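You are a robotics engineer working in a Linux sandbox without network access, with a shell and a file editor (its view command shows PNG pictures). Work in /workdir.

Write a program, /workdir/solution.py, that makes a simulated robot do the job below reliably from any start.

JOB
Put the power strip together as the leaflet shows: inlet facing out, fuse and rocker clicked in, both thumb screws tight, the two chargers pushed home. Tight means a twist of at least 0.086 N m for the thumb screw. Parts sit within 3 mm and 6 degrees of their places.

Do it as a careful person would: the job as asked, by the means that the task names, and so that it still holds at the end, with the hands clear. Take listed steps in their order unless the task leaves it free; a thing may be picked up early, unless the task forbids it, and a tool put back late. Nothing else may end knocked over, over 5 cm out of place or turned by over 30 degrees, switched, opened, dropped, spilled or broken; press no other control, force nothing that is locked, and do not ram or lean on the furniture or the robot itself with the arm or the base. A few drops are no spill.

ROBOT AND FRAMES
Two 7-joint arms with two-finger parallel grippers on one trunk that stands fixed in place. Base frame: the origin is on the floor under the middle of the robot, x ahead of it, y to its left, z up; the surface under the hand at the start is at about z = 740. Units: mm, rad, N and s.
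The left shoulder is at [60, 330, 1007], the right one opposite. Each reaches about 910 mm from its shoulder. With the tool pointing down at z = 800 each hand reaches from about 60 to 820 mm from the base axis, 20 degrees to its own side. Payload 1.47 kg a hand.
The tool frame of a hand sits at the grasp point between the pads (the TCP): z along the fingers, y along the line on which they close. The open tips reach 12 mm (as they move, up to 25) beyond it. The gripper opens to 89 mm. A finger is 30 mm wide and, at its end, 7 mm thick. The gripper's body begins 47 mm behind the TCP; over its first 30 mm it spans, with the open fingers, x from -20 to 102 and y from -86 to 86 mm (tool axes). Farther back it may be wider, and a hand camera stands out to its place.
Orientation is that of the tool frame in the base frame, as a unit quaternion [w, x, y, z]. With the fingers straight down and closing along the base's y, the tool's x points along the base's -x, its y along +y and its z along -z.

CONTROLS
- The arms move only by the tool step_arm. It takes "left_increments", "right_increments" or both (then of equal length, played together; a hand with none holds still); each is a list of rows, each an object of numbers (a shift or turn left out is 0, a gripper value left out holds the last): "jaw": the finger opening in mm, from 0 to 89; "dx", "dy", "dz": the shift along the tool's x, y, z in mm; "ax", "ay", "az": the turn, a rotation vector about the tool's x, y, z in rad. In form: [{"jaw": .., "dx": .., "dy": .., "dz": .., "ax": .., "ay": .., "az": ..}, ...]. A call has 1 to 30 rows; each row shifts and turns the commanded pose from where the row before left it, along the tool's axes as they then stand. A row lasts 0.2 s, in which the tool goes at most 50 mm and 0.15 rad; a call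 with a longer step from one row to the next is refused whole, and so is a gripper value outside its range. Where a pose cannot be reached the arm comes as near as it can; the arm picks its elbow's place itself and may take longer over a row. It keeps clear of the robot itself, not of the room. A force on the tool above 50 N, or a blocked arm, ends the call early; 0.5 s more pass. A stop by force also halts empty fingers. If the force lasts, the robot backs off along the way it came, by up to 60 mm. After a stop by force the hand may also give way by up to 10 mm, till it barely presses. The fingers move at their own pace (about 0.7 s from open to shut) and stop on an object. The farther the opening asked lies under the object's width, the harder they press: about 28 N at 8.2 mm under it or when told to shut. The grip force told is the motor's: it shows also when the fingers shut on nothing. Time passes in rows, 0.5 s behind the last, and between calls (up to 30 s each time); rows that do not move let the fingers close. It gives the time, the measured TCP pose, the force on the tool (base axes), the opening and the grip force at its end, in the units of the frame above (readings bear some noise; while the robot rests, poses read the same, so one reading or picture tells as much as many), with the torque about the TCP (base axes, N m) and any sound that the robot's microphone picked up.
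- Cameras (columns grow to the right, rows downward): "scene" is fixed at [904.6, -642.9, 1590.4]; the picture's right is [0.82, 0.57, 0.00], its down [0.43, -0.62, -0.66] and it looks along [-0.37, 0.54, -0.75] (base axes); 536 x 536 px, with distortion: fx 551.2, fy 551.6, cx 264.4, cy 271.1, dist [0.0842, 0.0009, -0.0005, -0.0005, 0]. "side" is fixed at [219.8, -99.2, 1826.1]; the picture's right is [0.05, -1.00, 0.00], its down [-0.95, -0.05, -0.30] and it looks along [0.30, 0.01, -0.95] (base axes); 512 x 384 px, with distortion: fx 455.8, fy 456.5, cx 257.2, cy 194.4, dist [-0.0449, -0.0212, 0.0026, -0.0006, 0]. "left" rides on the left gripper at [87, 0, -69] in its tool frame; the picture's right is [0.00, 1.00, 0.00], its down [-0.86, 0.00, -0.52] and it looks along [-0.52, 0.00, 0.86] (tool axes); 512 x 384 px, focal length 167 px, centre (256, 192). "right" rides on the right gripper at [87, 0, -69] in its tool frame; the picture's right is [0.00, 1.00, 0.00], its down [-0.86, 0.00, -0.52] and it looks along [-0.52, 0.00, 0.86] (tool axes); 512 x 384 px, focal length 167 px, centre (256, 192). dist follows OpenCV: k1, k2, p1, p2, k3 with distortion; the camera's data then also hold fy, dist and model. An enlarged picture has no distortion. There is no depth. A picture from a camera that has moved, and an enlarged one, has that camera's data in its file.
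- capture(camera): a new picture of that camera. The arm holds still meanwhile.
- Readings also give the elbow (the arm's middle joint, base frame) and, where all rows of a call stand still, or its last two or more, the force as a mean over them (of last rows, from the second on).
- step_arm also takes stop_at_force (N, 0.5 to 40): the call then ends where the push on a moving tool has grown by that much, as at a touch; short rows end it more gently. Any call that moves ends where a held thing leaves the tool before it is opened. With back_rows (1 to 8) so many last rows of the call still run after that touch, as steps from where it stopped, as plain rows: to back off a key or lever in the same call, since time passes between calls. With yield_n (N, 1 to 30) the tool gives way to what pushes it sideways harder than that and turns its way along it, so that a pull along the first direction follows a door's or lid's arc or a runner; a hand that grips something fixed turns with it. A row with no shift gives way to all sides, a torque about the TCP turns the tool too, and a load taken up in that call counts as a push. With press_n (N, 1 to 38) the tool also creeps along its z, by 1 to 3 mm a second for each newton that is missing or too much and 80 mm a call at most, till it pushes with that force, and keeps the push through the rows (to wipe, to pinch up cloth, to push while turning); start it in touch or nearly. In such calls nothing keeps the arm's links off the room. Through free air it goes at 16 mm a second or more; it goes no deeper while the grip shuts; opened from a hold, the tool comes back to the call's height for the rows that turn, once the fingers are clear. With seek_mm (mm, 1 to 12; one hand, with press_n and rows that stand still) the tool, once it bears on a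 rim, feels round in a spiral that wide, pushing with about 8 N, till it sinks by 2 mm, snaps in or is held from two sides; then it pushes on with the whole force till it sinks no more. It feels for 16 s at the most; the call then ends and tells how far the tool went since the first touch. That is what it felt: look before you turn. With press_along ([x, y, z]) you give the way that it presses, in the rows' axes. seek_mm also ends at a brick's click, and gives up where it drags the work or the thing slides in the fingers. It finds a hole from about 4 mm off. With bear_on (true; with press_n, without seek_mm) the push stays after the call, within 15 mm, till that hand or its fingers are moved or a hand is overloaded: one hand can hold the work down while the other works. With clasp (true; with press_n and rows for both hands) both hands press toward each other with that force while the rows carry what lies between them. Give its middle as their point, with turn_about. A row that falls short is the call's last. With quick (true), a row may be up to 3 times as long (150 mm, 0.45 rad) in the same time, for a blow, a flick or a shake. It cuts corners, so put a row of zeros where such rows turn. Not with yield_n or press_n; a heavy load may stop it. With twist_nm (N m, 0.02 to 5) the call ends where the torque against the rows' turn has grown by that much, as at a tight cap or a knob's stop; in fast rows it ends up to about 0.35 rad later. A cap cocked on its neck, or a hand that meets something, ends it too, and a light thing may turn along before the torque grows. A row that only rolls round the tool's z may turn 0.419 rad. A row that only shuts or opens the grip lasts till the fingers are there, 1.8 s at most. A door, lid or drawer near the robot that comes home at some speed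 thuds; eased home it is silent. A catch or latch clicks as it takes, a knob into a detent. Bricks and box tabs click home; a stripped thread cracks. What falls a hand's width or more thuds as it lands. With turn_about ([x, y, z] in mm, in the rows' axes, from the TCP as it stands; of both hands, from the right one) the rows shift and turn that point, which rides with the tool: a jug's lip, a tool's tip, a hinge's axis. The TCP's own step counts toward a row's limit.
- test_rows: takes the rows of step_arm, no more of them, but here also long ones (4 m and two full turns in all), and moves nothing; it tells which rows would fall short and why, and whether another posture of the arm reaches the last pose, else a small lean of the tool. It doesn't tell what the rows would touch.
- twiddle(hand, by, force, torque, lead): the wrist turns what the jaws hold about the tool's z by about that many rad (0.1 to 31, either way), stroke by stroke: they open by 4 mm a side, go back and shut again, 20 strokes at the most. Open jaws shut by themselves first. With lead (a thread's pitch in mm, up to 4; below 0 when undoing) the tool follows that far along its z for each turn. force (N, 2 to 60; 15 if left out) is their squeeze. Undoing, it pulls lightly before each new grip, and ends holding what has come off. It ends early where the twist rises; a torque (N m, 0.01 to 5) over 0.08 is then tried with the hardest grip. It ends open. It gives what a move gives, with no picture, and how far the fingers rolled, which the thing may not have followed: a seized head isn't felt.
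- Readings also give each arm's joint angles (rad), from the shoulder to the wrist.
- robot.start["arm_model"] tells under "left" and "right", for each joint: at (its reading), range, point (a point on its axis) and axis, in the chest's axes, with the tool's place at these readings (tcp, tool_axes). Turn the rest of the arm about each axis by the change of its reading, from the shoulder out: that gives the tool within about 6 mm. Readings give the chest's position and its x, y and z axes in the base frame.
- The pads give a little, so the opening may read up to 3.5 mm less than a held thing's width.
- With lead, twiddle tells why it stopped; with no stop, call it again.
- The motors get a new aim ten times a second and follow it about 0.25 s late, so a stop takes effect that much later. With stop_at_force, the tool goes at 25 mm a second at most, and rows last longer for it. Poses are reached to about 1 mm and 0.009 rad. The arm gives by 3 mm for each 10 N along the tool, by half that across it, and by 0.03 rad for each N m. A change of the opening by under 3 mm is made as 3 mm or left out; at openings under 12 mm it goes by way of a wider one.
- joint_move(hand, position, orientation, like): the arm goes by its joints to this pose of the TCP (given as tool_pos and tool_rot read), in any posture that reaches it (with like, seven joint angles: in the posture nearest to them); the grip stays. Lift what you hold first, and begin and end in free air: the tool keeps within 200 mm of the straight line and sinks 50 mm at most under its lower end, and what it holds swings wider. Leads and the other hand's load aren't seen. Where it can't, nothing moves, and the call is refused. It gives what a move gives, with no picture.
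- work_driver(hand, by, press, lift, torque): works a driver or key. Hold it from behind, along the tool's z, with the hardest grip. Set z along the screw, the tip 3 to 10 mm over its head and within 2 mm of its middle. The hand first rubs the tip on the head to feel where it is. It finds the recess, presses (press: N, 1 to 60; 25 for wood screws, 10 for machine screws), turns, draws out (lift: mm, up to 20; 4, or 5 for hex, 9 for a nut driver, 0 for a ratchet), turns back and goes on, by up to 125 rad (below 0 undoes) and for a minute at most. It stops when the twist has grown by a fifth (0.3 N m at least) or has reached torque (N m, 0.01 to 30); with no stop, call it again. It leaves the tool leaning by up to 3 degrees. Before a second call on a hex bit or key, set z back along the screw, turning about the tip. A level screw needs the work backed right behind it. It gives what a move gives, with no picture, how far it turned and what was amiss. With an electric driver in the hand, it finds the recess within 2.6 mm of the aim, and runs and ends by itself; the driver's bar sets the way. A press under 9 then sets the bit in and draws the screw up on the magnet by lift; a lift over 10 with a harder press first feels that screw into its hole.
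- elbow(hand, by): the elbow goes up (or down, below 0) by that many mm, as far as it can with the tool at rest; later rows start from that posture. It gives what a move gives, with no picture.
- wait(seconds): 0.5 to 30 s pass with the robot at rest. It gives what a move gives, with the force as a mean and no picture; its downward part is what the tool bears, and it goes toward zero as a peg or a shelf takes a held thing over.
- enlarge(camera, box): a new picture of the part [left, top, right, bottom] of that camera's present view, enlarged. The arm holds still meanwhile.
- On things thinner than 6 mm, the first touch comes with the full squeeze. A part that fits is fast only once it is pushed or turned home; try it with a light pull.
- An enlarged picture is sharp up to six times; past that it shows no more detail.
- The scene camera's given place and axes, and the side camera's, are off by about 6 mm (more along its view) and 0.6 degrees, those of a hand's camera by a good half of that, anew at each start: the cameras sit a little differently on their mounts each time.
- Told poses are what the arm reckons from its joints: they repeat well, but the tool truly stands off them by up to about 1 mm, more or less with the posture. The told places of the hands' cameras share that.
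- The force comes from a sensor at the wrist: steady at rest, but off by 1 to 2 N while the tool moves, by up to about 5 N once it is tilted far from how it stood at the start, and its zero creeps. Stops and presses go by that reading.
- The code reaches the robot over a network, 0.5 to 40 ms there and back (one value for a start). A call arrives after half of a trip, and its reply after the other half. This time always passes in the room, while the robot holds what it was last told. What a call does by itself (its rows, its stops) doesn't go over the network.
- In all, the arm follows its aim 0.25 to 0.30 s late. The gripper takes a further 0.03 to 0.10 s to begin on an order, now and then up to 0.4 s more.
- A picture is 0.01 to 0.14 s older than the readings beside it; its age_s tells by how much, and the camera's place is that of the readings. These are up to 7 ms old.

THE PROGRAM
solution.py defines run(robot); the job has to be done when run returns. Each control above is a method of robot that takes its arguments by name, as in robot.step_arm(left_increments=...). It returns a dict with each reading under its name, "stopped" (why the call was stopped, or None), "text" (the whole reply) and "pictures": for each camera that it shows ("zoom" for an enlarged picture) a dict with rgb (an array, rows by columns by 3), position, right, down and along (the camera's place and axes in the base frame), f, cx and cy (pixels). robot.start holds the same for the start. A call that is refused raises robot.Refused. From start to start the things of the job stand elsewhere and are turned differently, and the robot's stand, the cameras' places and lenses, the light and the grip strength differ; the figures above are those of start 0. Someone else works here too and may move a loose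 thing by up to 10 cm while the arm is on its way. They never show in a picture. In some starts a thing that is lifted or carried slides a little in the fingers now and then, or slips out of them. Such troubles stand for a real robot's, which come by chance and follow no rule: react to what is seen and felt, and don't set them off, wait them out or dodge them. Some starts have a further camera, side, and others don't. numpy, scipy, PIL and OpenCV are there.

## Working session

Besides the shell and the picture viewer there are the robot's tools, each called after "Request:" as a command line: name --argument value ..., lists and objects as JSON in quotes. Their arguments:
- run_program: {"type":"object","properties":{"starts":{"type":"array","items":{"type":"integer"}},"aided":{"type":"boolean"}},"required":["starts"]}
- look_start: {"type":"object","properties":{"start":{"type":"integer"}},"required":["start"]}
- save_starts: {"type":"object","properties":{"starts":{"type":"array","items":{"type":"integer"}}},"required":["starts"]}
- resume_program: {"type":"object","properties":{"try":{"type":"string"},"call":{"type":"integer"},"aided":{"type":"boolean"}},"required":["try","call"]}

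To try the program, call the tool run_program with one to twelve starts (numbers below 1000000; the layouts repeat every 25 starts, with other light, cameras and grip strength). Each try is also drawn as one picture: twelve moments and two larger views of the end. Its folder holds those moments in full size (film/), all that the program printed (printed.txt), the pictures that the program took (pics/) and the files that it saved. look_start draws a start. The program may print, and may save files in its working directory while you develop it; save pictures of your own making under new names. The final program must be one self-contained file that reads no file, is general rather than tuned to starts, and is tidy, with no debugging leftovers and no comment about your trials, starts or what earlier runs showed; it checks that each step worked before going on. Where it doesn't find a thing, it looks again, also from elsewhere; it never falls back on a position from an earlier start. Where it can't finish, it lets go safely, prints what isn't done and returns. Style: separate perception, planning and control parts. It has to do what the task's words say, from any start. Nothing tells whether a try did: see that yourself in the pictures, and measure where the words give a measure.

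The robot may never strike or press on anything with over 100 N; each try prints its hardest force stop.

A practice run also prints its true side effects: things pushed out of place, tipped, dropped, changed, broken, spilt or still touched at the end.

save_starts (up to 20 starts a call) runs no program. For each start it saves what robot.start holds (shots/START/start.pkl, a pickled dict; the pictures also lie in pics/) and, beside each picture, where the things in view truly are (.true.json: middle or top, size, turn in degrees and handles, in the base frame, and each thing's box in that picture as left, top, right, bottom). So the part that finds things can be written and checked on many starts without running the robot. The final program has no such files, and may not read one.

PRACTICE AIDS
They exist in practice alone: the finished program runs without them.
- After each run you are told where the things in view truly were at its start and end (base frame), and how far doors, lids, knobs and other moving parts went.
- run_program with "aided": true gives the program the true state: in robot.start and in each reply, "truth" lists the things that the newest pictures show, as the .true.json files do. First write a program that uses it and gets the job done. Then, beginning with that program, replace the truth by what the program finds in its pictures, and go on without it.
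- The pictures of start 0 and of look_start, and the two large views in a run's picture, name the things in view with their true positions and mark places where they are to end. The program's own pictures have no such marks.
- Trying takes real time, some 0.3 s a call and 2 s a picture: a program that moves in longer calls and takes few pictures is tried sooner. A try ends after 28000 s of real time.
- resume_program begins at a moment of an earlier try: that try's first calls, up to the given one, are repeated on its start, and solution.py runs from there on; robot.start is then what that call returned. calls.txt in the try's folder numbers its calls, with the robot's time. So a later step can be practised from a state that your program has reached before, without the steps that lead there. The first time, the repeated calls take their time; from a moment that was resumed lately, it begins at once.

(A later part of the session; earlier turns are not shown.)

View /workdir/runs/056_start8105/film.png

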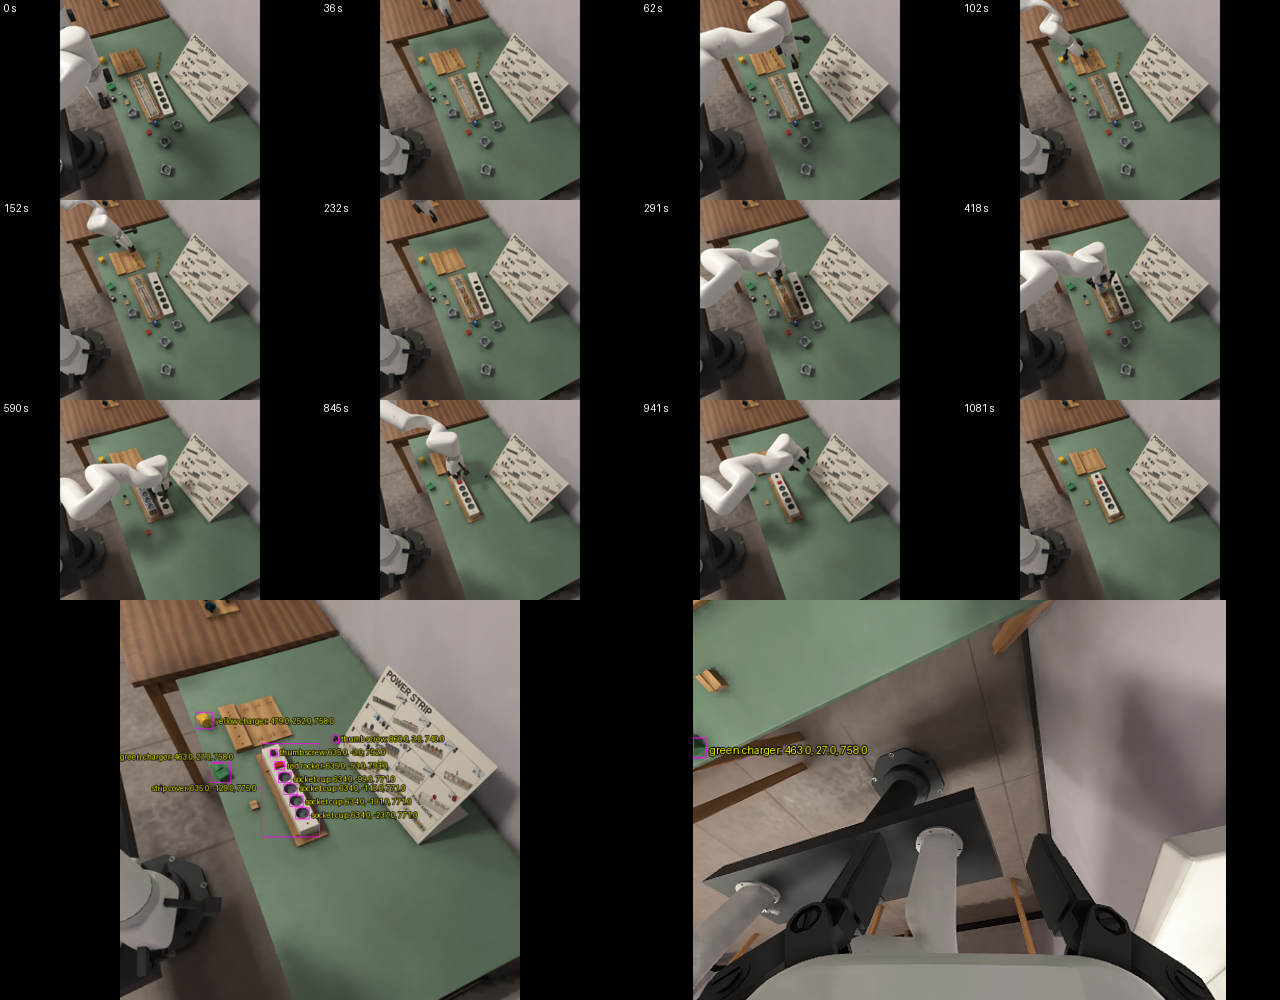

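Request:
run_program --starts '[10300,10401,10502,10604,10707,10811,10914,11015,11116,11218,11321,11422]'

```text
start 10300: the program ran to its end; ended at 1129 s after 634 calls; force stops 0; side effects: none; picture: runs/057_start10300/film.png
truly, at the start (base frame, mm): copper earth bar middle [568.0, 260.0, 757.0], turned -77.0 degrees; brass contact rail middle [642.0, 316.0, 758.0], turned 81.0 degrees; brass contact rail middle [711.0, 143.0, 750.0], turned 90.0 degrees; mains inlet middle [462.0, -21.0, 752.0], turned -15.0 degrees; switch block middle [437.0, 102.0, 759.0], turned -133.0 degrees; socket cup middle [448.0, -328.0, 758.0], turned -173.0 degrees; socket cup middle [453.0, -236.0, 758.0], turned -161.0 degrees; socket cup middle [459.0, -522.0, 758.0], turned -75.0 degrees; socket cup middle [604.0, -400.0, 758.0], turned -47.0 degrees; strip cover middle [697.0, -137.0, 756.0], turned -86.0 degrees; cartridge fuse middle [426.0, -68.0, 743.0], turned -92.0 degrees; red rocker middle [482.0, -145.0, 748.0], turned -1.0 degrees; thumb screw middle [748.0, 146.0, 749.0], turned -166.0 degrees; thumb screw middle [431.0, -156.0, 749.0], turned 62.0 degrees; green charger middle [821.0, 206.0, 758.0], turned -108.0 degrees; yellow charger middle [467.0, 40.0, 758.0], turned -10.0 degrees
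truly, at the end (base frame, mm): copper earth bar middle [585.0, -119.0, 762.0], turned 90.0 degrees; brass contact rail middle [575.0, -119.0, 763.0], turned 90.0 degrees; brass contact rail middle [594.0, -119.0, 763.0], turned 90.0 degrees; mains inlet middle [584.0, 65.0, 765.0], turned -90.0 degrees; switch block middle [584.0, -4.0, 772.0], turned 90.0 degrees; socket cup middle [584.0, -142.0, 771.0], turned 90.0 degrees; socket cup middle [584.0, -188.0, 771.0], turned 90.0 degrees; socket cup middle [584.0, -96.0, 771.0], turned 90.0 degrees; socket cup middle [584.0, -50.0, 771.0], turned 90.0 degrees; strip cover middle [584.0, -80.0, 775.0], turned -90.0 degrees; cartridge fuse middle [585.0, 25.0, 766.0], turned 90.0 degrees; red rocker middle [584.0, -4.0, 793.0], turned 90.0 degrees; thumb screw middle [584.0, -224.0, 792.0], turned -177.0 degrees; thumb screw middle [584.0, 47.0, 792.0], turned 58.0 degrees; green charger middle [584.0, -50.0, 792.0], turned 90.0 degrees; yellow charger middle [584.0, -142.0, 792.0], turned -90.0 degrees
The power strip is assembled.

start 10401: the program ran to its end; ended at 1350 s after 747 calls; force stops 0; side effects: none; picture: runs/057_start10401/film.png
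truly, at the start (base frame, mm): copper earth bar middle [682.0, 200.0, 757.0], turned -84.0 degrees; brass contact rail middle [791.0, 61.0, 750.0], turned 3.0 degrees; brass contact rail middle [763.0, 190.0, 758.0], turned -90.0 degrees; mains inlet middle [558.0, 79.0, 752.0], turned 98.0 degrees; switch block middle [619.0, -157.0, 759.0], turned 83.0 degrees; socket cup middle [623.0, -449.0, 758.0], turned 104.0 degrees; socket cup middle [745.0, -458.0, 758.0], turned -77.0 degrees; socket cup middle [693.0, -546.0, 758.0], turned 160.0 degrees; socket cup middle [592.0, -525.0, 758.0], turned 27.0 degrees; strip cover middle [818.0, -175.0, 756.0], turned -104.0 degrees; cartridge fuse middle [581.0, -198.0, 743.0], turned -81.0 degrees; red rocker middle [557.0, -240.0, 748.0], turned -129.0 degrees; thumb screw middle [529.0, 191.0, 749.0], turned 64.0 degrees; thumb screw middle [620.0, -49.0, 749.0], turned -83.0 degrees; green charger middle [855.0, 166.0, 758.0], turned 53.0 degrees; yellow charger middle [607.0, 12.0, 758.0], turned -155.0 degrees
truly, at the end (base frame, mm): copper earth bar middle [685.0, -168.0, 762.0], turned -90.0 degrees; brass contact rail middle [675.0, -168.0, 763.0], turned 90.0 degrees; brass contact rail middle [694.0, -168.0, 763.0], turned -90.0 degrees; mains inlet middle [684.0, 15.0, 765.0], turned -90.0 degrees; switch block middle [684.0, -53.0, 772.0], turned -90.0 degrees; socket cup middle [684.0, -100.0, 771.0], turned -90.0 degrees; socket cup middle [684.0, -237.0, 771.0], turned 90.0 degrees; socket cup middle [684.0, -145.0, 771.0], turned -90.0 degrees; socket cup middle [684.0, -192.0, 771.0], turned -90.0 degrees; strip cover middle [684.0, -129.0, 775.0], turned -90.0 degrees; cartridge fuse middle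 [685.0, -25.0, 766.0], turned 90.0 degrees; red rocker middle [684.0, -53.0, 793.0], turned 90.0 degrees; thumb screw middle [684.0, -3.0, 792.0], turned -166.0 degrees; thumb screw middle [685.0, -274.0, 792.0], turned -88.0 degrees; green charger middle [683.0, -100.0, 792.0], turned -90.0 degrees; yellow charger middle [683.0, -192.0, 792.0], turned -90.0 degrees
green charger: a move fell short: stopped in row 5 (right hand): the held thing left the tool; the commanded pose is now the measured one
The power strip is assembled.

start 10502: the program ran to its end; ended at 1105 s after 621 calls; force stops 0; side effects: none; picture: runs/057_start10502/film.png
truly, at the start (base frame, mm): copper earth bar middle [649.0, 364.0, 757.0], turned -85.0 degrees; brass contact rail middle [731.0, 284.0, 758.0], turned 87.0 degrees; brass contact rail middle [815.0, 278.0, 750.0], turned -94.0 degrees; mains inlet middle [566.0, 45.0, 752.0], turned -97.0 degrees; switch block middle [506.0, 52.0, 759.0], turned -120.0 degrees; socket cup middle [692.0, -345.0, 758.0], turned -16.0 degrees; socket cup middle [736.0, -264.0, 758.0], turned 106.0 degrees; socket cup middle [564.0, -207.0, 758.0], turned -179.0 degrees; socket cup middle [602.0, -382.0, 758.0], turned 27.0 degrees; strip cover middle [751.0, -23.0, 756.0], turned 93.0 degrees; cartridge fuse middle [493.0, -93.0, 743.0], turned -104.0 degrees; red rocker middle [548.0, -290.0, 748.0], turned -69.0 degrees; thumb screw middle [742.0, 168.0, 749.0], turned 39.0 degrees; thumb screw middle [626.0, 469.0, 749.0], turned 62.0 degrees; green charger middle [486.0, 164.0, 758.0], turned 164.0 degrees; yellow charger middle [477.0, 274.0, 758.0], turned 82.0 degrees
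truly, at the end (base frame, mm): copper earth bar middle [635.0, -70.0, 762.0], turned 90.0 degrees; brass contact rail middle [644.0, -69.0, 763.0], turned 90.0 degrees; brass contact rail middle [625.0, -69.0, 763.0], turned -90.0 degrees; mains inlet middle [634.0, 114.0, 765.0], turned -90.0 degrees; switch block middle [634.0, 46.0, 772.0], turned 90.0 degrees; socket cup middle [634.0, 0.0, 771.0], turned 90.0 degrees; socket cup middle [634.0, -93.0, 771.0], turned -90.0 degrees; socket cup middle [634.0, -46.0, 771.0], turned -90.0 degrees; socket cup middle [634.0, -138.0, 771.0], turned -90.0 degrees; strip cover middle [634.0, -31.0, 775.0], turned -90.0 degrees; cartridge fuse middle [634.0, 74.0, 766.0], turned 90.0 degrees; red rocker middle [634.0, 46.0, 793.0], turned 91.0 degrees; thumb screw middle [635.0, -175.0, 792.0], turned 180.0 degrees; thumb screw middle [634.0, 96.0, 792.0], turned 126.0 degrees; green charger middle [633.0, 0.0, 792.0], turned 90.0 degrees; yellow charger middle [634.0, -93.0, 791.0], turned 90.0 degrees
The power strip is assembled.

start 10604: the program ran to its end; ended at 1337 s after 790 calls; force stops 0; side effects: none; picture: runs/057_start10604/film.png
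truly, at the start (base frame, mm): copper earth bar middle [894.0, 163.0, 749.0], turned 159.0 degrees; brass contact rail middle [630.0, 213.0, 758.0], turned 95.0 degrees; brass contact rail middle [692.0, 90.0, 758.0], turned -6.0 degrees; mains inlet middle [561.0, -167.0, 752.0], turned -9.0 degrees; switch block middle [454.0, -186.0, 759.0], turned 14.0 degrees; socket cup middle [526.0, -375.0, 758.0], turned 63.0 degrees; socket cup middle [662.0, -484.0, 758.0], turned 64.0 degrees; socket cup middle [641.0, -344.0, 758.0], turned -117.0 degrees; socket cup middle [610.0, -600.0, 758.0], turned -74.0 degrees; strip cover middle [776.0, -236.0, 756.0], turned -89.0 degrees; cartridge fuse middle [504.0, -78.0, 743.0], turned -69.0 degrees; red rocker middle [508.0, -294.0, 748.0], turned 130.0 degrees; thumb screw middle [725.0, 69.0, 749.0], turned -169.0 degrees; thumb screw middle [453.0, 81.0, 749.0], turned -66.0 degrees; green charger middle [497.0, 151.0, 758.0], turned 8.0 degrees; yellow charger middle [515.0, 3.0, 758.0], turned 54.0 degrees
truly, at the end (base frame, mm): copper earth bar middle [635.0, -168.0, 762.0], turned 90.0 degrees; brass contact rail middle [625.0, -168.0, 763.0], turned -90.0 degrees; brass contact rail middle [644.0, -168.0, 763.0], turned -90.0 degrees; mains inlet middle [634.0, 16.0, 765.0], turned -90.0 degrees; switch block middle [634.0, -53.0, 772.0], turned -90.0 degrees; socket cup middle [635.0, -191.0, 771.0], turned -90.0 degrees; socket cup middle [635.0, -145.0, 771.0], turned -90.0 degrees; socket cup middle [634.0, -237.0, 771.0], turned 90.0 degrees; socket cup middle [634.0, -99.0, 771.0], turned 90.0 degrees; strip cover middle [634.0, -129.0, 775.0], turned -90.0 degrees; red rocker middle [634.0,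 -53.0, 793.0], turned -90.0 degrees; thumb screw middle [635.0, -274.0, 792.0], turned 32.0 degrees; thumb screw middle [635.0, -3.0, 792.0], turned -156.0 degrees; green charger middle [634.0, -99.0, 792.0], turned 90.0 degrees; yellow charger middle [634.0, -191.0, 792.0], turned -90.0 degrees
rail: the part slipped from the fingers
rail: the part slipped from the fingers
cover: the part slipped from the fingers
The power strip is assembled.

start 10707: the program ran to its end; ended at 1164 s after 675 calls; force stops 0; side effects: none; picture: runs/057_start10707/film.png
truly, at the start (base frame, mm): copper earth bar middle [722.0, 455.0, 757.0], turned 117.0 degrees; brass contact rail middle [861.0, 234.0, 750.0], turned 94.0 degrees; brass contact rail middle [763.0, 255.0, 758.0], turned -89.0 degrees; mains inlet middle [619.0, 119.0, 752.0], turned 63.0 degrees; switch block middle [527.0, 144.0, 759.0], turned -53.0 degrees; socket cup middle [766.0, -198.0, 758.0], turned -92.0 degrees; socket cup middle [601.0, -91.0, 758.0], turned -177.0 degrees; socket cup middle [608.0, -161.0, 758.0], turned 88.0 degrees; socket cup middle [800.0, -346.0, 758.0], turned 2.0 degrees; strip cover middle [838.0, -48.0, 756.0], turned -88.0 degrees; cartridge fuse middle [548.0, 88.0, 743.0], turned -68.0 degrees; red rocker middle [548.0, -251.0, 748.0], turned 179.0 degrees; thumb screw middle [699.0, 329.0, 757.0], turned -104.0 degrees; thumb screw middle [549.0, 463.0, 749.0], turned -108.0 degrees; green charger middle [533.0, 350.0, 758.0], turned -112.0 degrees; yellow charger middle [573.0, 218.0, 758.0], turned -34.0 degrees
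truly, at the end (base frame, mm): copper earth bar middle [684.0, -18.0, 762.0], turned 90.0 degrees; brass contact rail middle [675.0, -18.0, 763.0], turned 90.0 degrees; brass contact rail middle [694.0, -18.0, 763.0], turned -90.0 degrees; mains inlet middle [684.0, 165.0, 765.0], turned -90.0 degrees; switch block middle [684.0, 97.0, 772.0], turned 90.0 degrees; socket cup middle [684.0, -87.0, 771.0], turned -90.0 degrees; socket cup middle [684.0, 51.0, 771.0], turned 90.0 degrees; socket cup middle [684.0, 4.0, 771.0], turned 90.0 degrees; socket cup middle [684.0, -41.0, 771.0], turned 90.0 degrees; strip cover middle [685.0, 21.0, 775.0], turned -90.0 degrees; cartridge fuse middle [685.0, 124.0, 766.0], turned -90.0 degrees; red rocker middle [684.0, 97.0, 793.0], turned -90.0 degrees; thumb screw middle [684.0, -125.0, 792.0], turned -163.0 degrees; thumb screw middle [684.0, 146.0, 792.0], turned -164.0 degrees; green charger middle [683.0, 51.0, 792.0], turned -90.0 degrees; yellow charger middle [683.0, -42.0, 792.0], turned -90.0 degrees
The power strip is assembled.

start 10811: the program ran to its end; ended at 1231 s after 677 calls; force stops 0; side effects: none; picture: runs/057_start10811/film.png
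truly, at the start (base frame, mm): copper earth bar middle [605.0, 274.0, 757.0], turned 78.0 degrees; brass contact rail middle [745.0, 226.0, 750.0], turned 91.0 degrees; brass contact rail middle [663.0, 190.0, 758.0], turned -90.0 degrees; mains inlet middle [462.0, 62.0, 752.0], turned -173.0 degrees; switch block middle [430.0, -308.0, 759.0], turned -48.0 degrees; socket cup middle [469.0, -217.0, 758.0], turned 111.0 degrees; socket cup middle [711.0, -389.0, 758.0], turned 55.0 degrees; socket cup middle [521.0, -418.0, 758.0], turned 28.0 degrees; socket cup middle [447.0, -476.0, 758.0], turned -157.0 degrees; strip cover middle [683.0, -145.0, 756.0], turned -96.0 degrees; cartridge fuse middle [461.0, -71.0, 743.0], turned -97.0 degrees; red rocker middle [503.0, -4.0, 748.0], turned -144.0 degrees; thumb screw middle [552.0, 331.0, 749.0], turned 160.0 degrees; thumb screw middle [567.0, 62.0, 752.0], turned -162.0 degrees; green charger middle [438.0, 182.0, 758.0], turned 107.0 degrees; yellow charger middle [431.0, 120.0, 758.0], turned 177.0 degrees
truly, at the end (base frame, mm): copper earth bar middle [585.0, -169.0, 762.0], turned 90.0 degrees; brass contact rail middle [594.0, -169.0, 763.0], turned 90.0 degrees; brass contact rail middle [575.0, -169.0, 763.0], turned -90.0 degrees; mains inlet middle [584.0, 15.0, 765.0], turned -90.0 degrees; switch block middle [584.0, -54.0, 772.0], turned -90.0 degrees; socket cup middle [584.0, -100.0, 771.0], turned -90.0 degrees; socket cup middle [584.0, -146.0, 771.0], turned -90.0 degrees; socket cup middle [584.0, -238.0, 771.0], turned -90.0 degrees; socket cup middle [584.0, -192.0, 771.0], turned -90.0 degrees; strip cover middle [584.0, -130.0, 775.0], turned -90.0 degrees; cartridge fuse middle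 [585.0, -26.0, 766.0], turned 90.0 degrees; red rocker middle [584.0, -54.0, 793.0], turned -90.0 degrees; thumb screw middle [584.0, -4.0, 792.0], turned -167.0 degrees; thumb screw middle [585.0, -275.0, 792.0], turned 46.0 degrees; green charger middle [583.0, -100.0, 792.0], turned 90.0 degrees; yellow charger middle [583.0, -192.0, 792.0], turned 90.0 degrees
rail: the part slipped from the fingers
The power strip is assembled.

start 10914: the program ran to its end; ended at 1275 s after 702 calls; force stops 0; side effects: none; picture: runs/057_start10914/film.png
truly, at the start (base frame, mm): copper earth bar middle [524.0, 185.0, 757.0], turned -90.0 degrees; brass contact rail middle [367.0, 64.0, 750.0], turned -97.0 degrees; brass contact rail middle [611.0, 135.0, 758.0], turned 94.0 degrees; mains inlet middle [373.0, -285.0, 752.0], turned -14.0 degrees; switch block middle [470.0, -312.0, 759.0], turned 109.0 degrees; socket cup middle [432.0, -455.0, 758.0], turned 6.0 degrees; socket cup middle [559.0, -561.0, 758.0], turned -5.0 degrees; socket cup middle [449.0, -248.0, 758.0], turned -38.0 degrees; socket cup middle [501.0, -429.0, 758.0], turned -129.0 degrees; strip cover middle [640.0, -137.0, 756.0], turned -95.0 degrees; cartridge fuse middle [414.0, -53.0, 743.0], turned -84.0 degrees; red rocker middle [462.0, -83.0, 748.0], turned -144.0 degrees; thumb screw middle [529.0, 311.0, 749.0], turned -94.0 degrees; thumb screw middle [705.0, 55.0, 749.0], turned 120.0 degrees; green charger middle [429.0, 312.0, 758.0], turned 12.0 degrees; yellow charger middle [390.0, 225.0, 758.0], turned 94.0 degrees
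truly, at the end (base frame, mm): copper earth bar middle [535.0, -169.0, 762.0], turned 90.0 degrees; brass contact rail middle [544.0, -168.0, 763.0], turned 90.0 degrees; brass contact rail middle [525.0, -168.0, 763.0], turned -90.0 degrees; mains inlet middle [534.0, 15.0, 765.0], turned -90.0 degrees; switch block middle [534.0, -54.0, 772.0], turned 90.0 degrees; socket cup middle [535.0, -238.0, 771.0], turned 90.0 degrees; socket cup middle [534.0, -99.0, 771.0], turned 90.0 degrees; socket cup middle [534.0, -191.0, 771.0], turned -90.0 degrees; socket cup middle [535.0, -145.0, 771.0], turned 90.0 degrees; strip cover middle [534.0, -129.0, 775.0], turned -90.0 degrees; cartridge fuse middle [535.0, -25.0, 766.0], turned -90.0 degrees; red rocker middle [534.0, -54.0, 793.0], turned 91.0 degrees; thumb screw middle [534.0, -3.0, 792.0], turned 66.0 degrees; thumb screw middle [535.0, -274.0, 792.0], turned 152.0 degrees; green charger middle [534.0, -99.0, 792.0], turned 90.0 degrees; yellow charger middle [533.0, -191.0, 792.0], turned 90.0 degrees
rail: the part slipped from the fingers
The power strip is assembled.

start 11015: the program ran to its end; ended at 1293 s after 743 calls; force stops 0; side effects: none; picture: runs/057_start11015/film.png
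truly, at the start (base frame, mm): copper earth bar middle [675.0, 190.0, 757.0], turned -90.0 degrees; brass contact rail middle [719.0, 190.0, 758.0], turned -90.0 degrees; brass contact rail middle [759.0, 160.0, 758.0], turned -103.0 degrees; mains inlet middle [639.0, 355.0, 752.0], turned -67.0 degrees; switch block middle [591.0, -46.0, 759.0], turned 39.0 degrees; socket cup middle [835.0, -402.0, 758.0], turned -99.0 degrees; socket cup middle [571.0, -432.0, 758.0], turned 125.0 degrees; socket cup middle [671.0, -373.0, 758.0], turned -180.0 degrees; socket cup middle [592.0, -318.0, 758.0], turned -83.0 degrees; strip cover middle [841.0, -21.0, 756.0], turned 92.0 degrees; cartridge fuse middle [546.0, -95.0, 743.0], turned -80.0 degrees; red rocker middle [527.0, -180.0, 748.0], turned 156.0 degrees; thumb screw middle [657.0, 181.0, 757.0], turned 83.0 degrees; thumb screw middle [754.0, -44.0, 749.0], turned 21.0 degrees; green charger middle [627.0, 64.0, 763.0], turned -160.0 degrees; yellow charger middle [521.0, 171.0, 758.0], turned -106.0 degrees
truly, at the end (base frame, mm): copper earth bar middle [685.0, -169.0, 762.0], turned -90.0 degrees; brass contact rail middle [675.0, -169.0, 763.0], turned -90.0 degrees; brass contact rail middle [694.0, -169.0, 763.0], turned -90.0 degrees; mains inlet middle [684.0, 14.0, 765.0], turned -90.0 degrees; switch block middle [684.0, -54.0, 772.0], turned 90.0 degrees; socket cup middle [684.0, -238.0, 771.0], turned 90.0 degrees; socket cup middle [684.0, -100.0, 771.0], turned -90.0 degrees; socket cup middle [684.0, -193.0, 771.0], turned 90.0 degrees; socket cup middle [684.0, -146.0, 771.0], turned 90.0 degrees; strip cover middle [684.0, -130.0, 775.0], turned -90.0 degrees; cartridge fuse middle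 [684.0, -26.0, 766.0], turned -90.0 degrees; red rocker middle [684.0, -54.0, 793.0], turned -91.0 degrees; thumb screw middle [685.0, -275.0, 792.0], turned -101.0 degrees; thumb screw middle [684.0, -4.0, 792.0], turned -148.0 degrees; green charger middle [683.0, -100.0, 792.0], turned 90.0 degrees; yellow charger middle [683.0, -193.0, 792.0], turned -90.0 degrees
The power strip is assembled.

start 11116: the program ran to its end; ended at 1213 s after 647 calls; force stops 0; side effects: none; picture: runs/057_start11116/film.png
truly, at the start (base frame, mm): copper earth bar middle [701.0, 327.0, 743.0], turned 90.0 degrees; brass contact rail middle [619.0, 290.0, 758.0], turned -90.0 degrees; brass contact rail middle [615.0, 156.0, 750.0], turned -180.0 degrees; mains inlet middle [454.0, -207.0, 752.0], turned -143.0 degrees; switch block middle [435.0, 54.0, 759.0], turned -53.0 degrees; socket cup middle [554.0, -244.0, 758.0], turned 129.0 degrees; socket cup middle [615.0, -329.0, 758.0], turned -91.0 degrees; socket cup middle [504.0, -339.0, 758.0], turned 21.0 degrees; socket cup middle [493.0, -140.0, 758.0], turned 46.0 degrees; strip cover middle [700.0, -107.0, 756.0], turned -87.0 degrees; cartridge fuse middle [428.0, 10.0, 743.0], turned -110.0 degrees; red rocker middle [517.0, 101.0, 748.0], turned -65.0 degrees; thumb screw middle [767.0, 92.0, 749.0], turned -40.0 degrees; thumb screw middle [565.0, 272.0, 757.0], turned -11.0 degrees; green charger middle [548.0, 452.0, 758.0], turned -93.0 degrees; yellow charger middle [446.0, 388.0, 758.0], turned 148.0 degrees
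truly, at the end (base frame, mm): copper earth bar middle [584.0, -69.0, 762.0], turned -90.0 degrees; brass contact rail middle [594.0, -69.0, 763.0], turned -90.0 degrees; brass contact rail middle [575.0, -69.0, 763.0], turned -90.0 degrees; mains inlet middle [584.0, 115.0, 765.0], turned -90.0 degrees; switch block middle [584.0, 46.0, 772.0], turned 90.0 degrees; socket cup middle [584.0, 1.0, 771.0], turned -90.0 degrees; socket cup middle [584.0, -46.0, 771.0], turned 90.0 degrees; socket cup middle [584.0, -91.0, 771.0], turned -90.0 degrees; socket cup middle [584.0, -138.0, 771.0], turned -90.0 degrees; strip cover middle [585.0, -30.0, 775.0], turned -90.0 degrees; cartridge fuse middle [585.0, 74.0, 766.0], turned 90.0 degrees; red rocker middle [584.0, 46.0, 793.0], turned 89.0 degrees; thumb screw middle [584.0, 96.0, 792.0], turned -169.0 degrees; thumb screw middle [584.0, -175.0, 792.0], turned -59.0 degrees; green charger middle [584.0, 1.0, 792.0], turned 90.0 degrees; yellow charger middle [584.0, -91.0, 792.0], turned 90.0 degrees
The power strip is assembled.

start 11218: the program ran to its end; ended at 1304 s after 733 calls; force stops 0; side effects: none; picture: runs/057_start11218/film.png
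truly, at the start (base frame, mm): copper earth bar middle [510.0, 115.0, 749.0], turned -172.0 degrees; brass contact rail middle [619.0, 240.0, 758.0], turned -90.0 degrees; brass contact rail middle [736.0, 261.0, 755.0], turned -175.0 degrees; mains inlet middle [783.0, -33.0, 752.0], turned -170.0 degrees; switch block middle [443.0, -232.0, 759.0], turned -173.0 degrees; socket cup middle [784.0, -353.0, 758.0], turned 87.0 degrees; socket cup middle [508.0, -281.0, 758.0], turned 141.0 degrees; socket cup middle [550.0, -470.0, 758.0], turned 86.0 degrees; socket cup middle [457.0, -384.0, 758.0], turned 169.0 degrees; strip cover middle [698.0, -97.0, 756.0], turned -92.0 degrees; cartridge fuse middle [448.0, -151.0, 743.0], turned -95.0 degrees; red rocker middle [519.0, -55.0, 748.0], turned -65.0 degrees; thumb screw middle [442.0, 66.0, 749.0], turned 75.0 degrees; thumb screw middle [694.0, 326.0, 749.0], turned 98.0 degrees; green charger middle [575.0, 368.0, 758.0], turned 9.0 degrees; yellow charger middle [461.0, 199.0, 759.0], turned 137.0 degrees
truly, at the end (base frame, mm): copper earth bar middle [585.0, -119.0, 762.0], turned 90.0 degrees; brass contact rail middle [594.0, -118.0, 763.0], turned 90.0 degrees; brass contact rail middle [575.0, -118.0, 763.0], turned 90.0 degrees; mains inlet middle [584.0, 65.0, 765.0], turned -90.0 degrees; switch block middle [584.0, -4.0, 772.0], turned -90.0 degrees; socket cup middle [584.0, -188.0, 771.0], turned -90.0 degrees; socket cup middle [584.0, -96.0, 771.0], turned 90.0 degrees; socket cup middle [584.0, -141.0, 771.0], turned -90.0 degrees; socket cup middle [584.0, -50.0, 771.0], turned -90.0 degrees; strip cover middle [584.0, -79.0, 775.0], turned -90.0 degrees; cartridge fuse middle [585.0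, 24.0, 766.0], turned -90.0 degrees; red rocker middle [584.0, -4.0, 793.0], turned 91.0 degrees; thumb screw middle [584.0, 46.0, 792.0], turned 166.0 degrees; thumb screw middle [584.0, -225.0, 792.0], turned -106.0 degrees; green charger middle [583.0, -50.0, 792.0], turned 90.0 degrees; yellow charger middle [583.0, -141.0, 792.0], turned 90.0 degrees
rail: the part slipped from the fingers
switch block: the part slipped from the fingers
The power strip is assembled.

start 11321: the program ran to its end; ended at 1230 s after 707 calls; force stops 0; side effects: none; picture: runs/057_start11321/film.png
truly, at the start (base frame, mm): copper earth bar middle [625.0, 290.0, 757.0], turned -90.0 degrees; brass contact rail middle [692.0, 298.0, 758.0], turned -86.0 degrees; brass contact rail middle [654.0, 175.0, 750.0], turned 179.0 degrees; mains inlet middle [807.0, 54.0, 752.0], turned -178.0 degrees; switch block middle [491.0, 49.0, 759.0], turned 105.0 degrees; socket cup middle [585.0, -288.0, 758.0], turned -68.0 degrees; socket cup middle [545.0, -164.0, 758.0], turned 95.0 degrees; socket cup middle [694.0, -293.0, 758.0], turned -10.0 degrees; socket cup middle [537.0, -375.0, 758.0], turned -127.0 degrees; strip cover middle [733.0, -76.0, 756.0], turned -84.0 degrees; cartridge fuse middle [501.0, -82.0, 743.0], turned -111.0 degrees; red rocker middle [563.0, -75.0, 748.0], turned 65.0 degrees; thumb screw middle [500.0, 151.0, 749.0], turned -49.0 degrees; thumb screw middle [579.0, 432.0, 749.0], turned -171.0 degrees; green charger middle [826.0, 232.0, 758.0], turned -113.0 degrees; yellow charger middle [503.0, 404.0, 758.0], turned 53.0 degrees
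truly, at the end (base frame, mm): copper earth bar middle [635.0, -69.0, 762.0], turned 90.0 degrees; brass contact rail middle [644.0, -69.0, 763.0], turned -90.0 degrees; brass contact rail middle [625.0, -69.0, 763.0], turned -90.0 degrees; mains inlet middle [634.0, 114.0, 765.0], turned -90.0 degrees; switch block middle [634.0, 46.0, 772.0], turned -90.0 degrees; socket cup middle [634.0, -46.0, 771.0], turned 90.0 degrees; socket cup middle [634.0, -138.0, 771.0], turned -90.0 degrees; socket cup middle [635.0, 0.0, 771.0], turned 90.0 degrees; socket cup middle [635.0, -92.0, 771.0], turned -90.0 degrees; strip cover middle [635.0, -30.0, 775.0], turned -90.0 degrees; cartridge fuse middle [635.0, 74.0, 766.0], turned 90.0 degrees; red rocker middle [634.0, 46.0, 793.0], turned 90.0 degrees; thumb screw middle [634.0, 96.0, 792.0], turned 169.0 degrees; thumb screw middle [635.0, -175.0, 792.0], turned -179.0 degrees; green charger middle [634.0, 0.0, 791.0], turned 90.0 degrees; yellow charger middle [635.0, -92.0, 792.0], turned 90.0 degrees
socket cup: the part slipped from the fingers
The power strip is assembled.

start 11422: the program ran to its end; ended at 1102 s after 601 calls; force stops 0; side effects: none; picture: runs/057_start11422/film.png
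truly, at the start (base frame, mm): copper earth bar middle [508.0, 330.0, 755.0], turned 94.0 degrees; brass contact rail middle [596.0, 188.0, 758.0], turned -92.0 degrees; brass contact rail middle [785.0, 223.0, 750.0], turned -146.0 degrees; mains inlet middle [387.0, 15.0, 752.0], turned 51.0 degrees; switch block middle [387.0, -283.0, 759.0], turned -151.0 degrees; socket cup middle [447.0, -505.0, 758.0], turned -148.0 degrees; socket cup middle [548.0, -405.0, 758.0], turned 4.0 degrees; socket cup middle [532.0, -549.0, 758.0], turned -162.0 degrees; socket cup middle [406.0, -353.0, 758.0], turned 48.0 degrees; strip cover middle [669.0, -130.0, 756.0], turned -91.0 degrees; cartridge fuse middle [437.0, -242.0, 743.0], turned -82.0 degrees; red rocker middle [436.0, 58.0, 748.0], turned 109.0 degrees; thumb screw middle [342.0, 41.0, 749.0], turned 106.0 degrees; thumb screw middle [605.0, -163.0, 749.0], turned 18.0 degrees; green charger middle [398.0, 190.0, 758.0], turned 78.0 degrees; yellow charger middle [401.0, -67.0, 758.0], turned -5.0 degrees
truly, at the end (base frame, mm): copper earth bar middle [535.0, -169.0, 762.0], turned -90.0 degrees; brass contact rail middle [525.0, -169.0, 763.0], turned 90.0 degrees; brass contact rail middle [544.0, -169.0, 763.0], turned -90.0 degrees; mains inlet middle [534.0, 14.0, 765.0], turned -90.0 degrees; switch block middle [534.0, -54.0, 772.0], turned 90.0 degrees; socket cup middle [535.0, -146.0, 771.0], turned 90.0 degrees; socket cup middle [534.0, -100.0, 771.0], turned 90.0 degrees; socket cup middle [534.0, -238.0, 771.0], turned 90.0 degrees; socket cup middle [534.0, -192.0, 771.0], turned -90.0 degrees; strip cover middle [534.0, -130.0, 775.0], turned -90.0 degrees; cartridge fuse middle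 [535.0, -26.0, 766.0], turned 90.0 degrees; red rocker middle [534.0, -54.0, 793.0], turned -90.0 degrees; thumb screw middle [534.0, -4.0, 792.0], turned -56.0 degrees; thumb screw middle [535.0, -275.0, 792.0], turned -46.0 degrees; green charger middle [534.0, -100.0, 792.0], turned 90.0 degrees; yellow charger middle [534.0, -192.0, 791.0], turned -90.0 degrees
The power strip is assembled.
```

```bash
cd /workdir && cmp solution.py old/solution_056.py && echo same; cat dev/pic.py; cat dev/sm.sh; ls runs/057_start10604; ls runs/057_start10604/pics | wc -l; head -5 runs/057_start10604/calls.txt; grep -nE "press_n|twiddle|click" runs/057_start10604/calls.txt | cut -c1-220 | head -50
```

```text
same
#!/usr/bin/env python3
# dev/pic.py RUNGLOB cols scale call...   (call 'pN' = panorama from N..N+3) -> v/a.png
import glob,cv2,numpy as np,sys
R=glob.glob(f'/workdir/runs/{sys.argv[1]}*')[0];cols,sc=int(sys.argv[2]),float(sys.argv[3])
ns=[int(l.split()[0]) for l in open(R+'/calls.txt') if 'enlarge' in l];fs=sorted(glob.glob(R+'/pics/*_zoom.png'),key=lambda f:int(f.split('/')[-1][:-9]));F=dict(zip(ns[-len(fs):],fs));L=[]
for a in sys.argv[4:]:
    if a[0]=='p': n=int(a[1:]);t=[cv2.imread(F[n+k]) for k in range(4)];im=np.vstack([np.hstack(t[:2]),np.hstack(t[2:])])
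    elif a[0]=='f': im=cv2.imread(glob.glob(f'{R}/f{int(a[1:]):04d}_*')[0])
    else: im=cv2.imread(F[int(a)])
    im=cv2.resize(im,(int(512*sc),int(384*sc)),interpolation=cv2.INTER_AREA);cv2.putText(im,a,(3,im.shape[0]-5),0,.5,(255,255,0),1);L.append(im)
while len(L)%cols:L.append(np.zeros_like(L[0]))
cv2.imwrite('/workdir/v/a.png',np.vstack([np.hstack(L[i:i+cols]) for i in range(0,len(L),cols)]))
#!/bin/bash
# short summary of the logs of a run number
for d in /workdir/runs/$1*; do echo "## $(basename $d) $(grep '== state end' $d/log.txt)"; grep -n "^>>\|Error" $d/log.txt | cut -c1-${2:-130}; done
calls.txt
film
film.png
pics
printed.txt
solution.py
740
1 0.8 s step_arm
2 0.8 s enlarge
3 0.9 s enlarge
4 0.9 s enlarge
5 2.7 s step_arm
636:636 877.2 s twiddle
640:640 938.1 s twiddle
644:644 973.2 s twiddle
693:693 1107.5 s twiddle
697:697 1167.3 s twiddle
701:701 1195.0 s twiddle
```

View /workdir/runs/057_start10604/film.png

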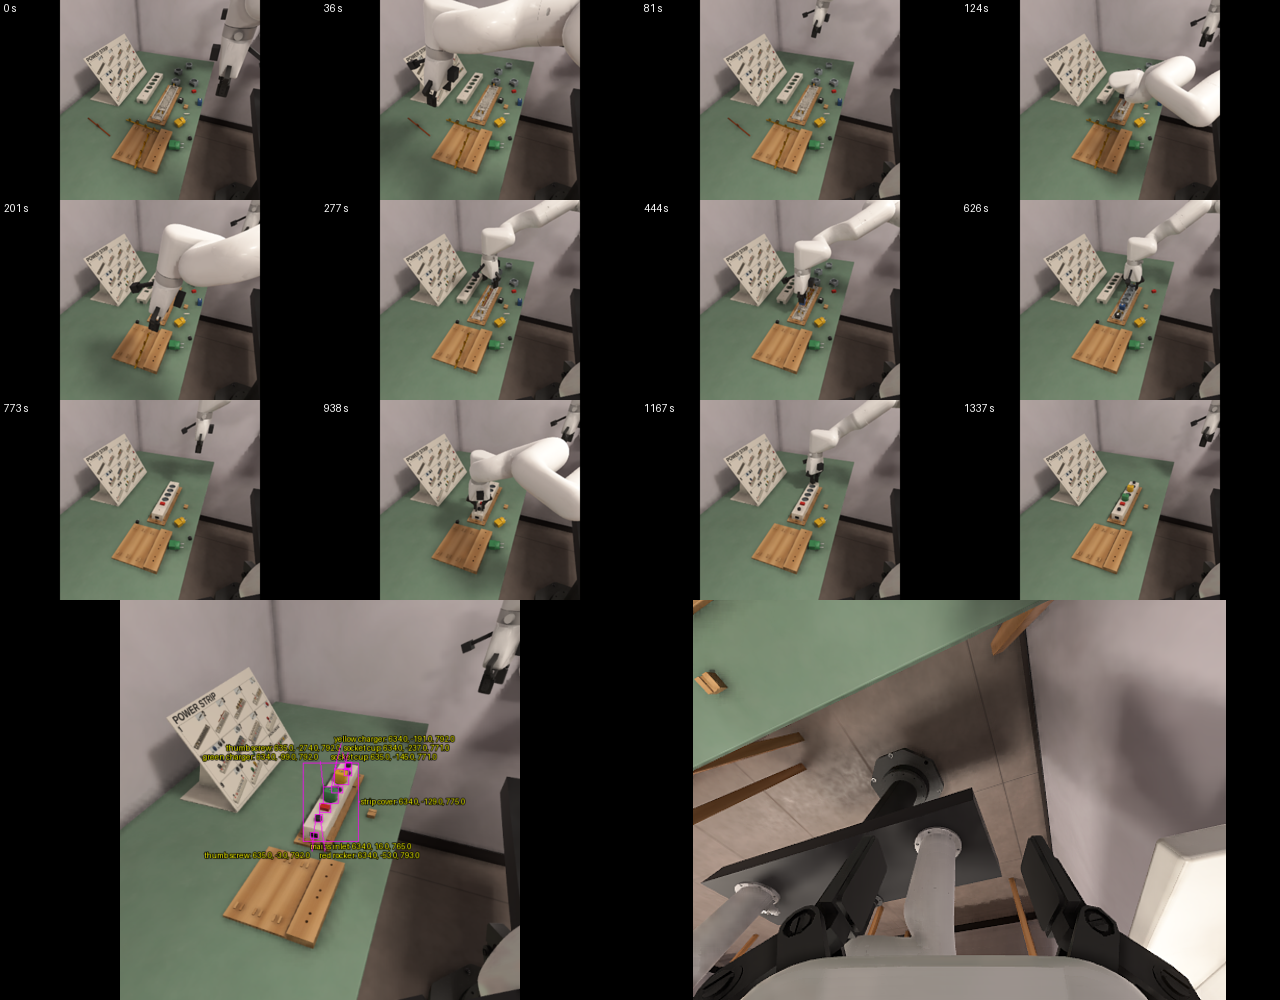

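```bash
cd /workdir && awk '$4=="enlarge" && $2>600 && $2<740 {printf "%s(%d) ",$1,$2}' runs/057_start10604/calls.txt; echo; C=$(awk '$4=="enlarge" && $2>600 && $2<740 {print $1}' runs/057_start10604/calls.txt | awk 'NR%3==1' | head -24 | tr '\n' ' '); echo $C; python3 dev/pic.py '057*10604' 6 0.5 $C
```

```text
490(601) 496(610) 499(616) 500(616) 502(618) 508(632) 509(632) 511(641) 517(650) 523(660) 524(660) 525(660) 526(660) 527(660) 528(661) 530(665) 532(668) 534(671) 535(688) 536(689) 537(689) 538(689) 539(689) 540(690) 541(690) 542(690) 543(691) 544(691) 545(691) 546(692) 548(693) 554(701) 557(704) 559(706) 567(721) 569(724) 575(733) 578(737) 580(738) 581(738) 
490 500 509 523 526 530 535 538 541 544 548 559 575 581
```

View /workdir/v/a.png

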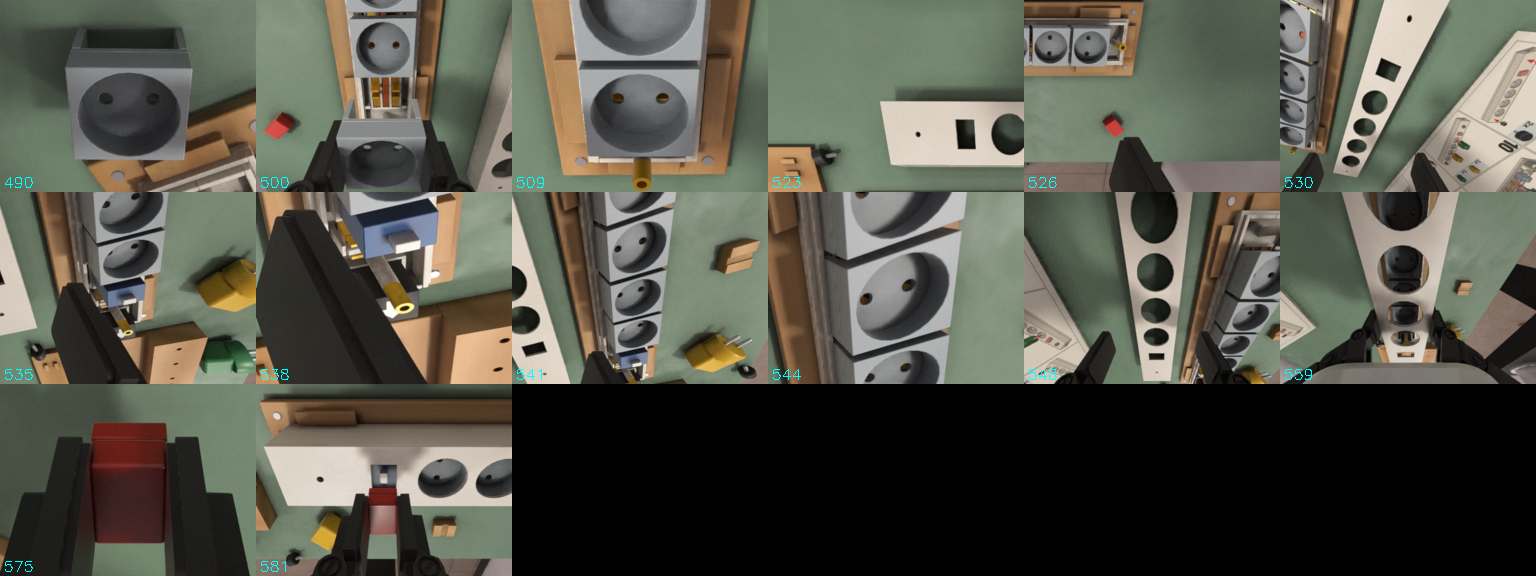

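```bash
cd /workdir && awk '$4=="enlarge" && $2>370 && $2<500 {printf "%s(%d) ",$1,$2}' runs/057_start10604/calls.txt; echo; C=$(awk '$4=="enlarge" && $2>370 && $2<500 {print $1}' runs/057_start10604/calls.txt | awk 'NR%2==0' | head -20 | tr '\n' ' '); python3 dev/pic.py '057*10604' 5 0.6 $C
```

```text
322(371) 324(376) 326(378) 328(379) 330(380) 332(381) 334(382) 336(383) 338(384) 344(391) 345(391) 348(394) 350(399) 352(400) 354(401) 356(402) 358(403) 360(404) 362(405) 364(406) 370(412) 371(413) 373(414) 383(432) 384(432) 390(441) 392(444) 393(444) 395(446) 400(456) 401(456) 403(462) 409(470) 412(474) 413(474) 415(476) 422(493) 423(493) 425(498) 
```

View /workdir/v/a.png

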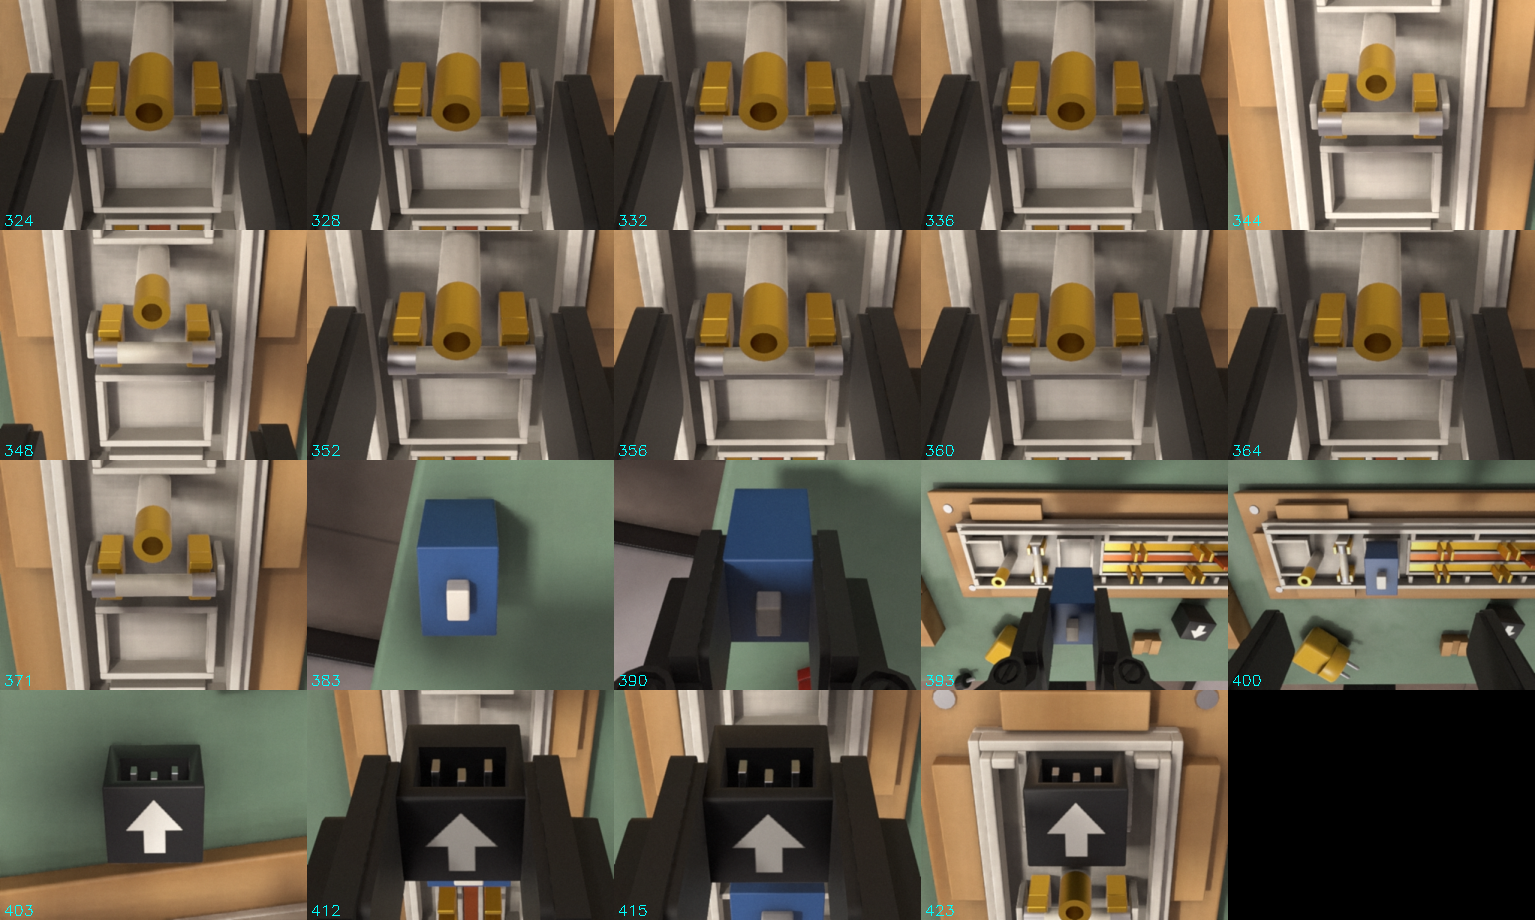

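```bash
cd /workdir && python3 dev/pic.py '057*10604' 3 1 373 395 401 422 536 537
```

```text
(no output)
```

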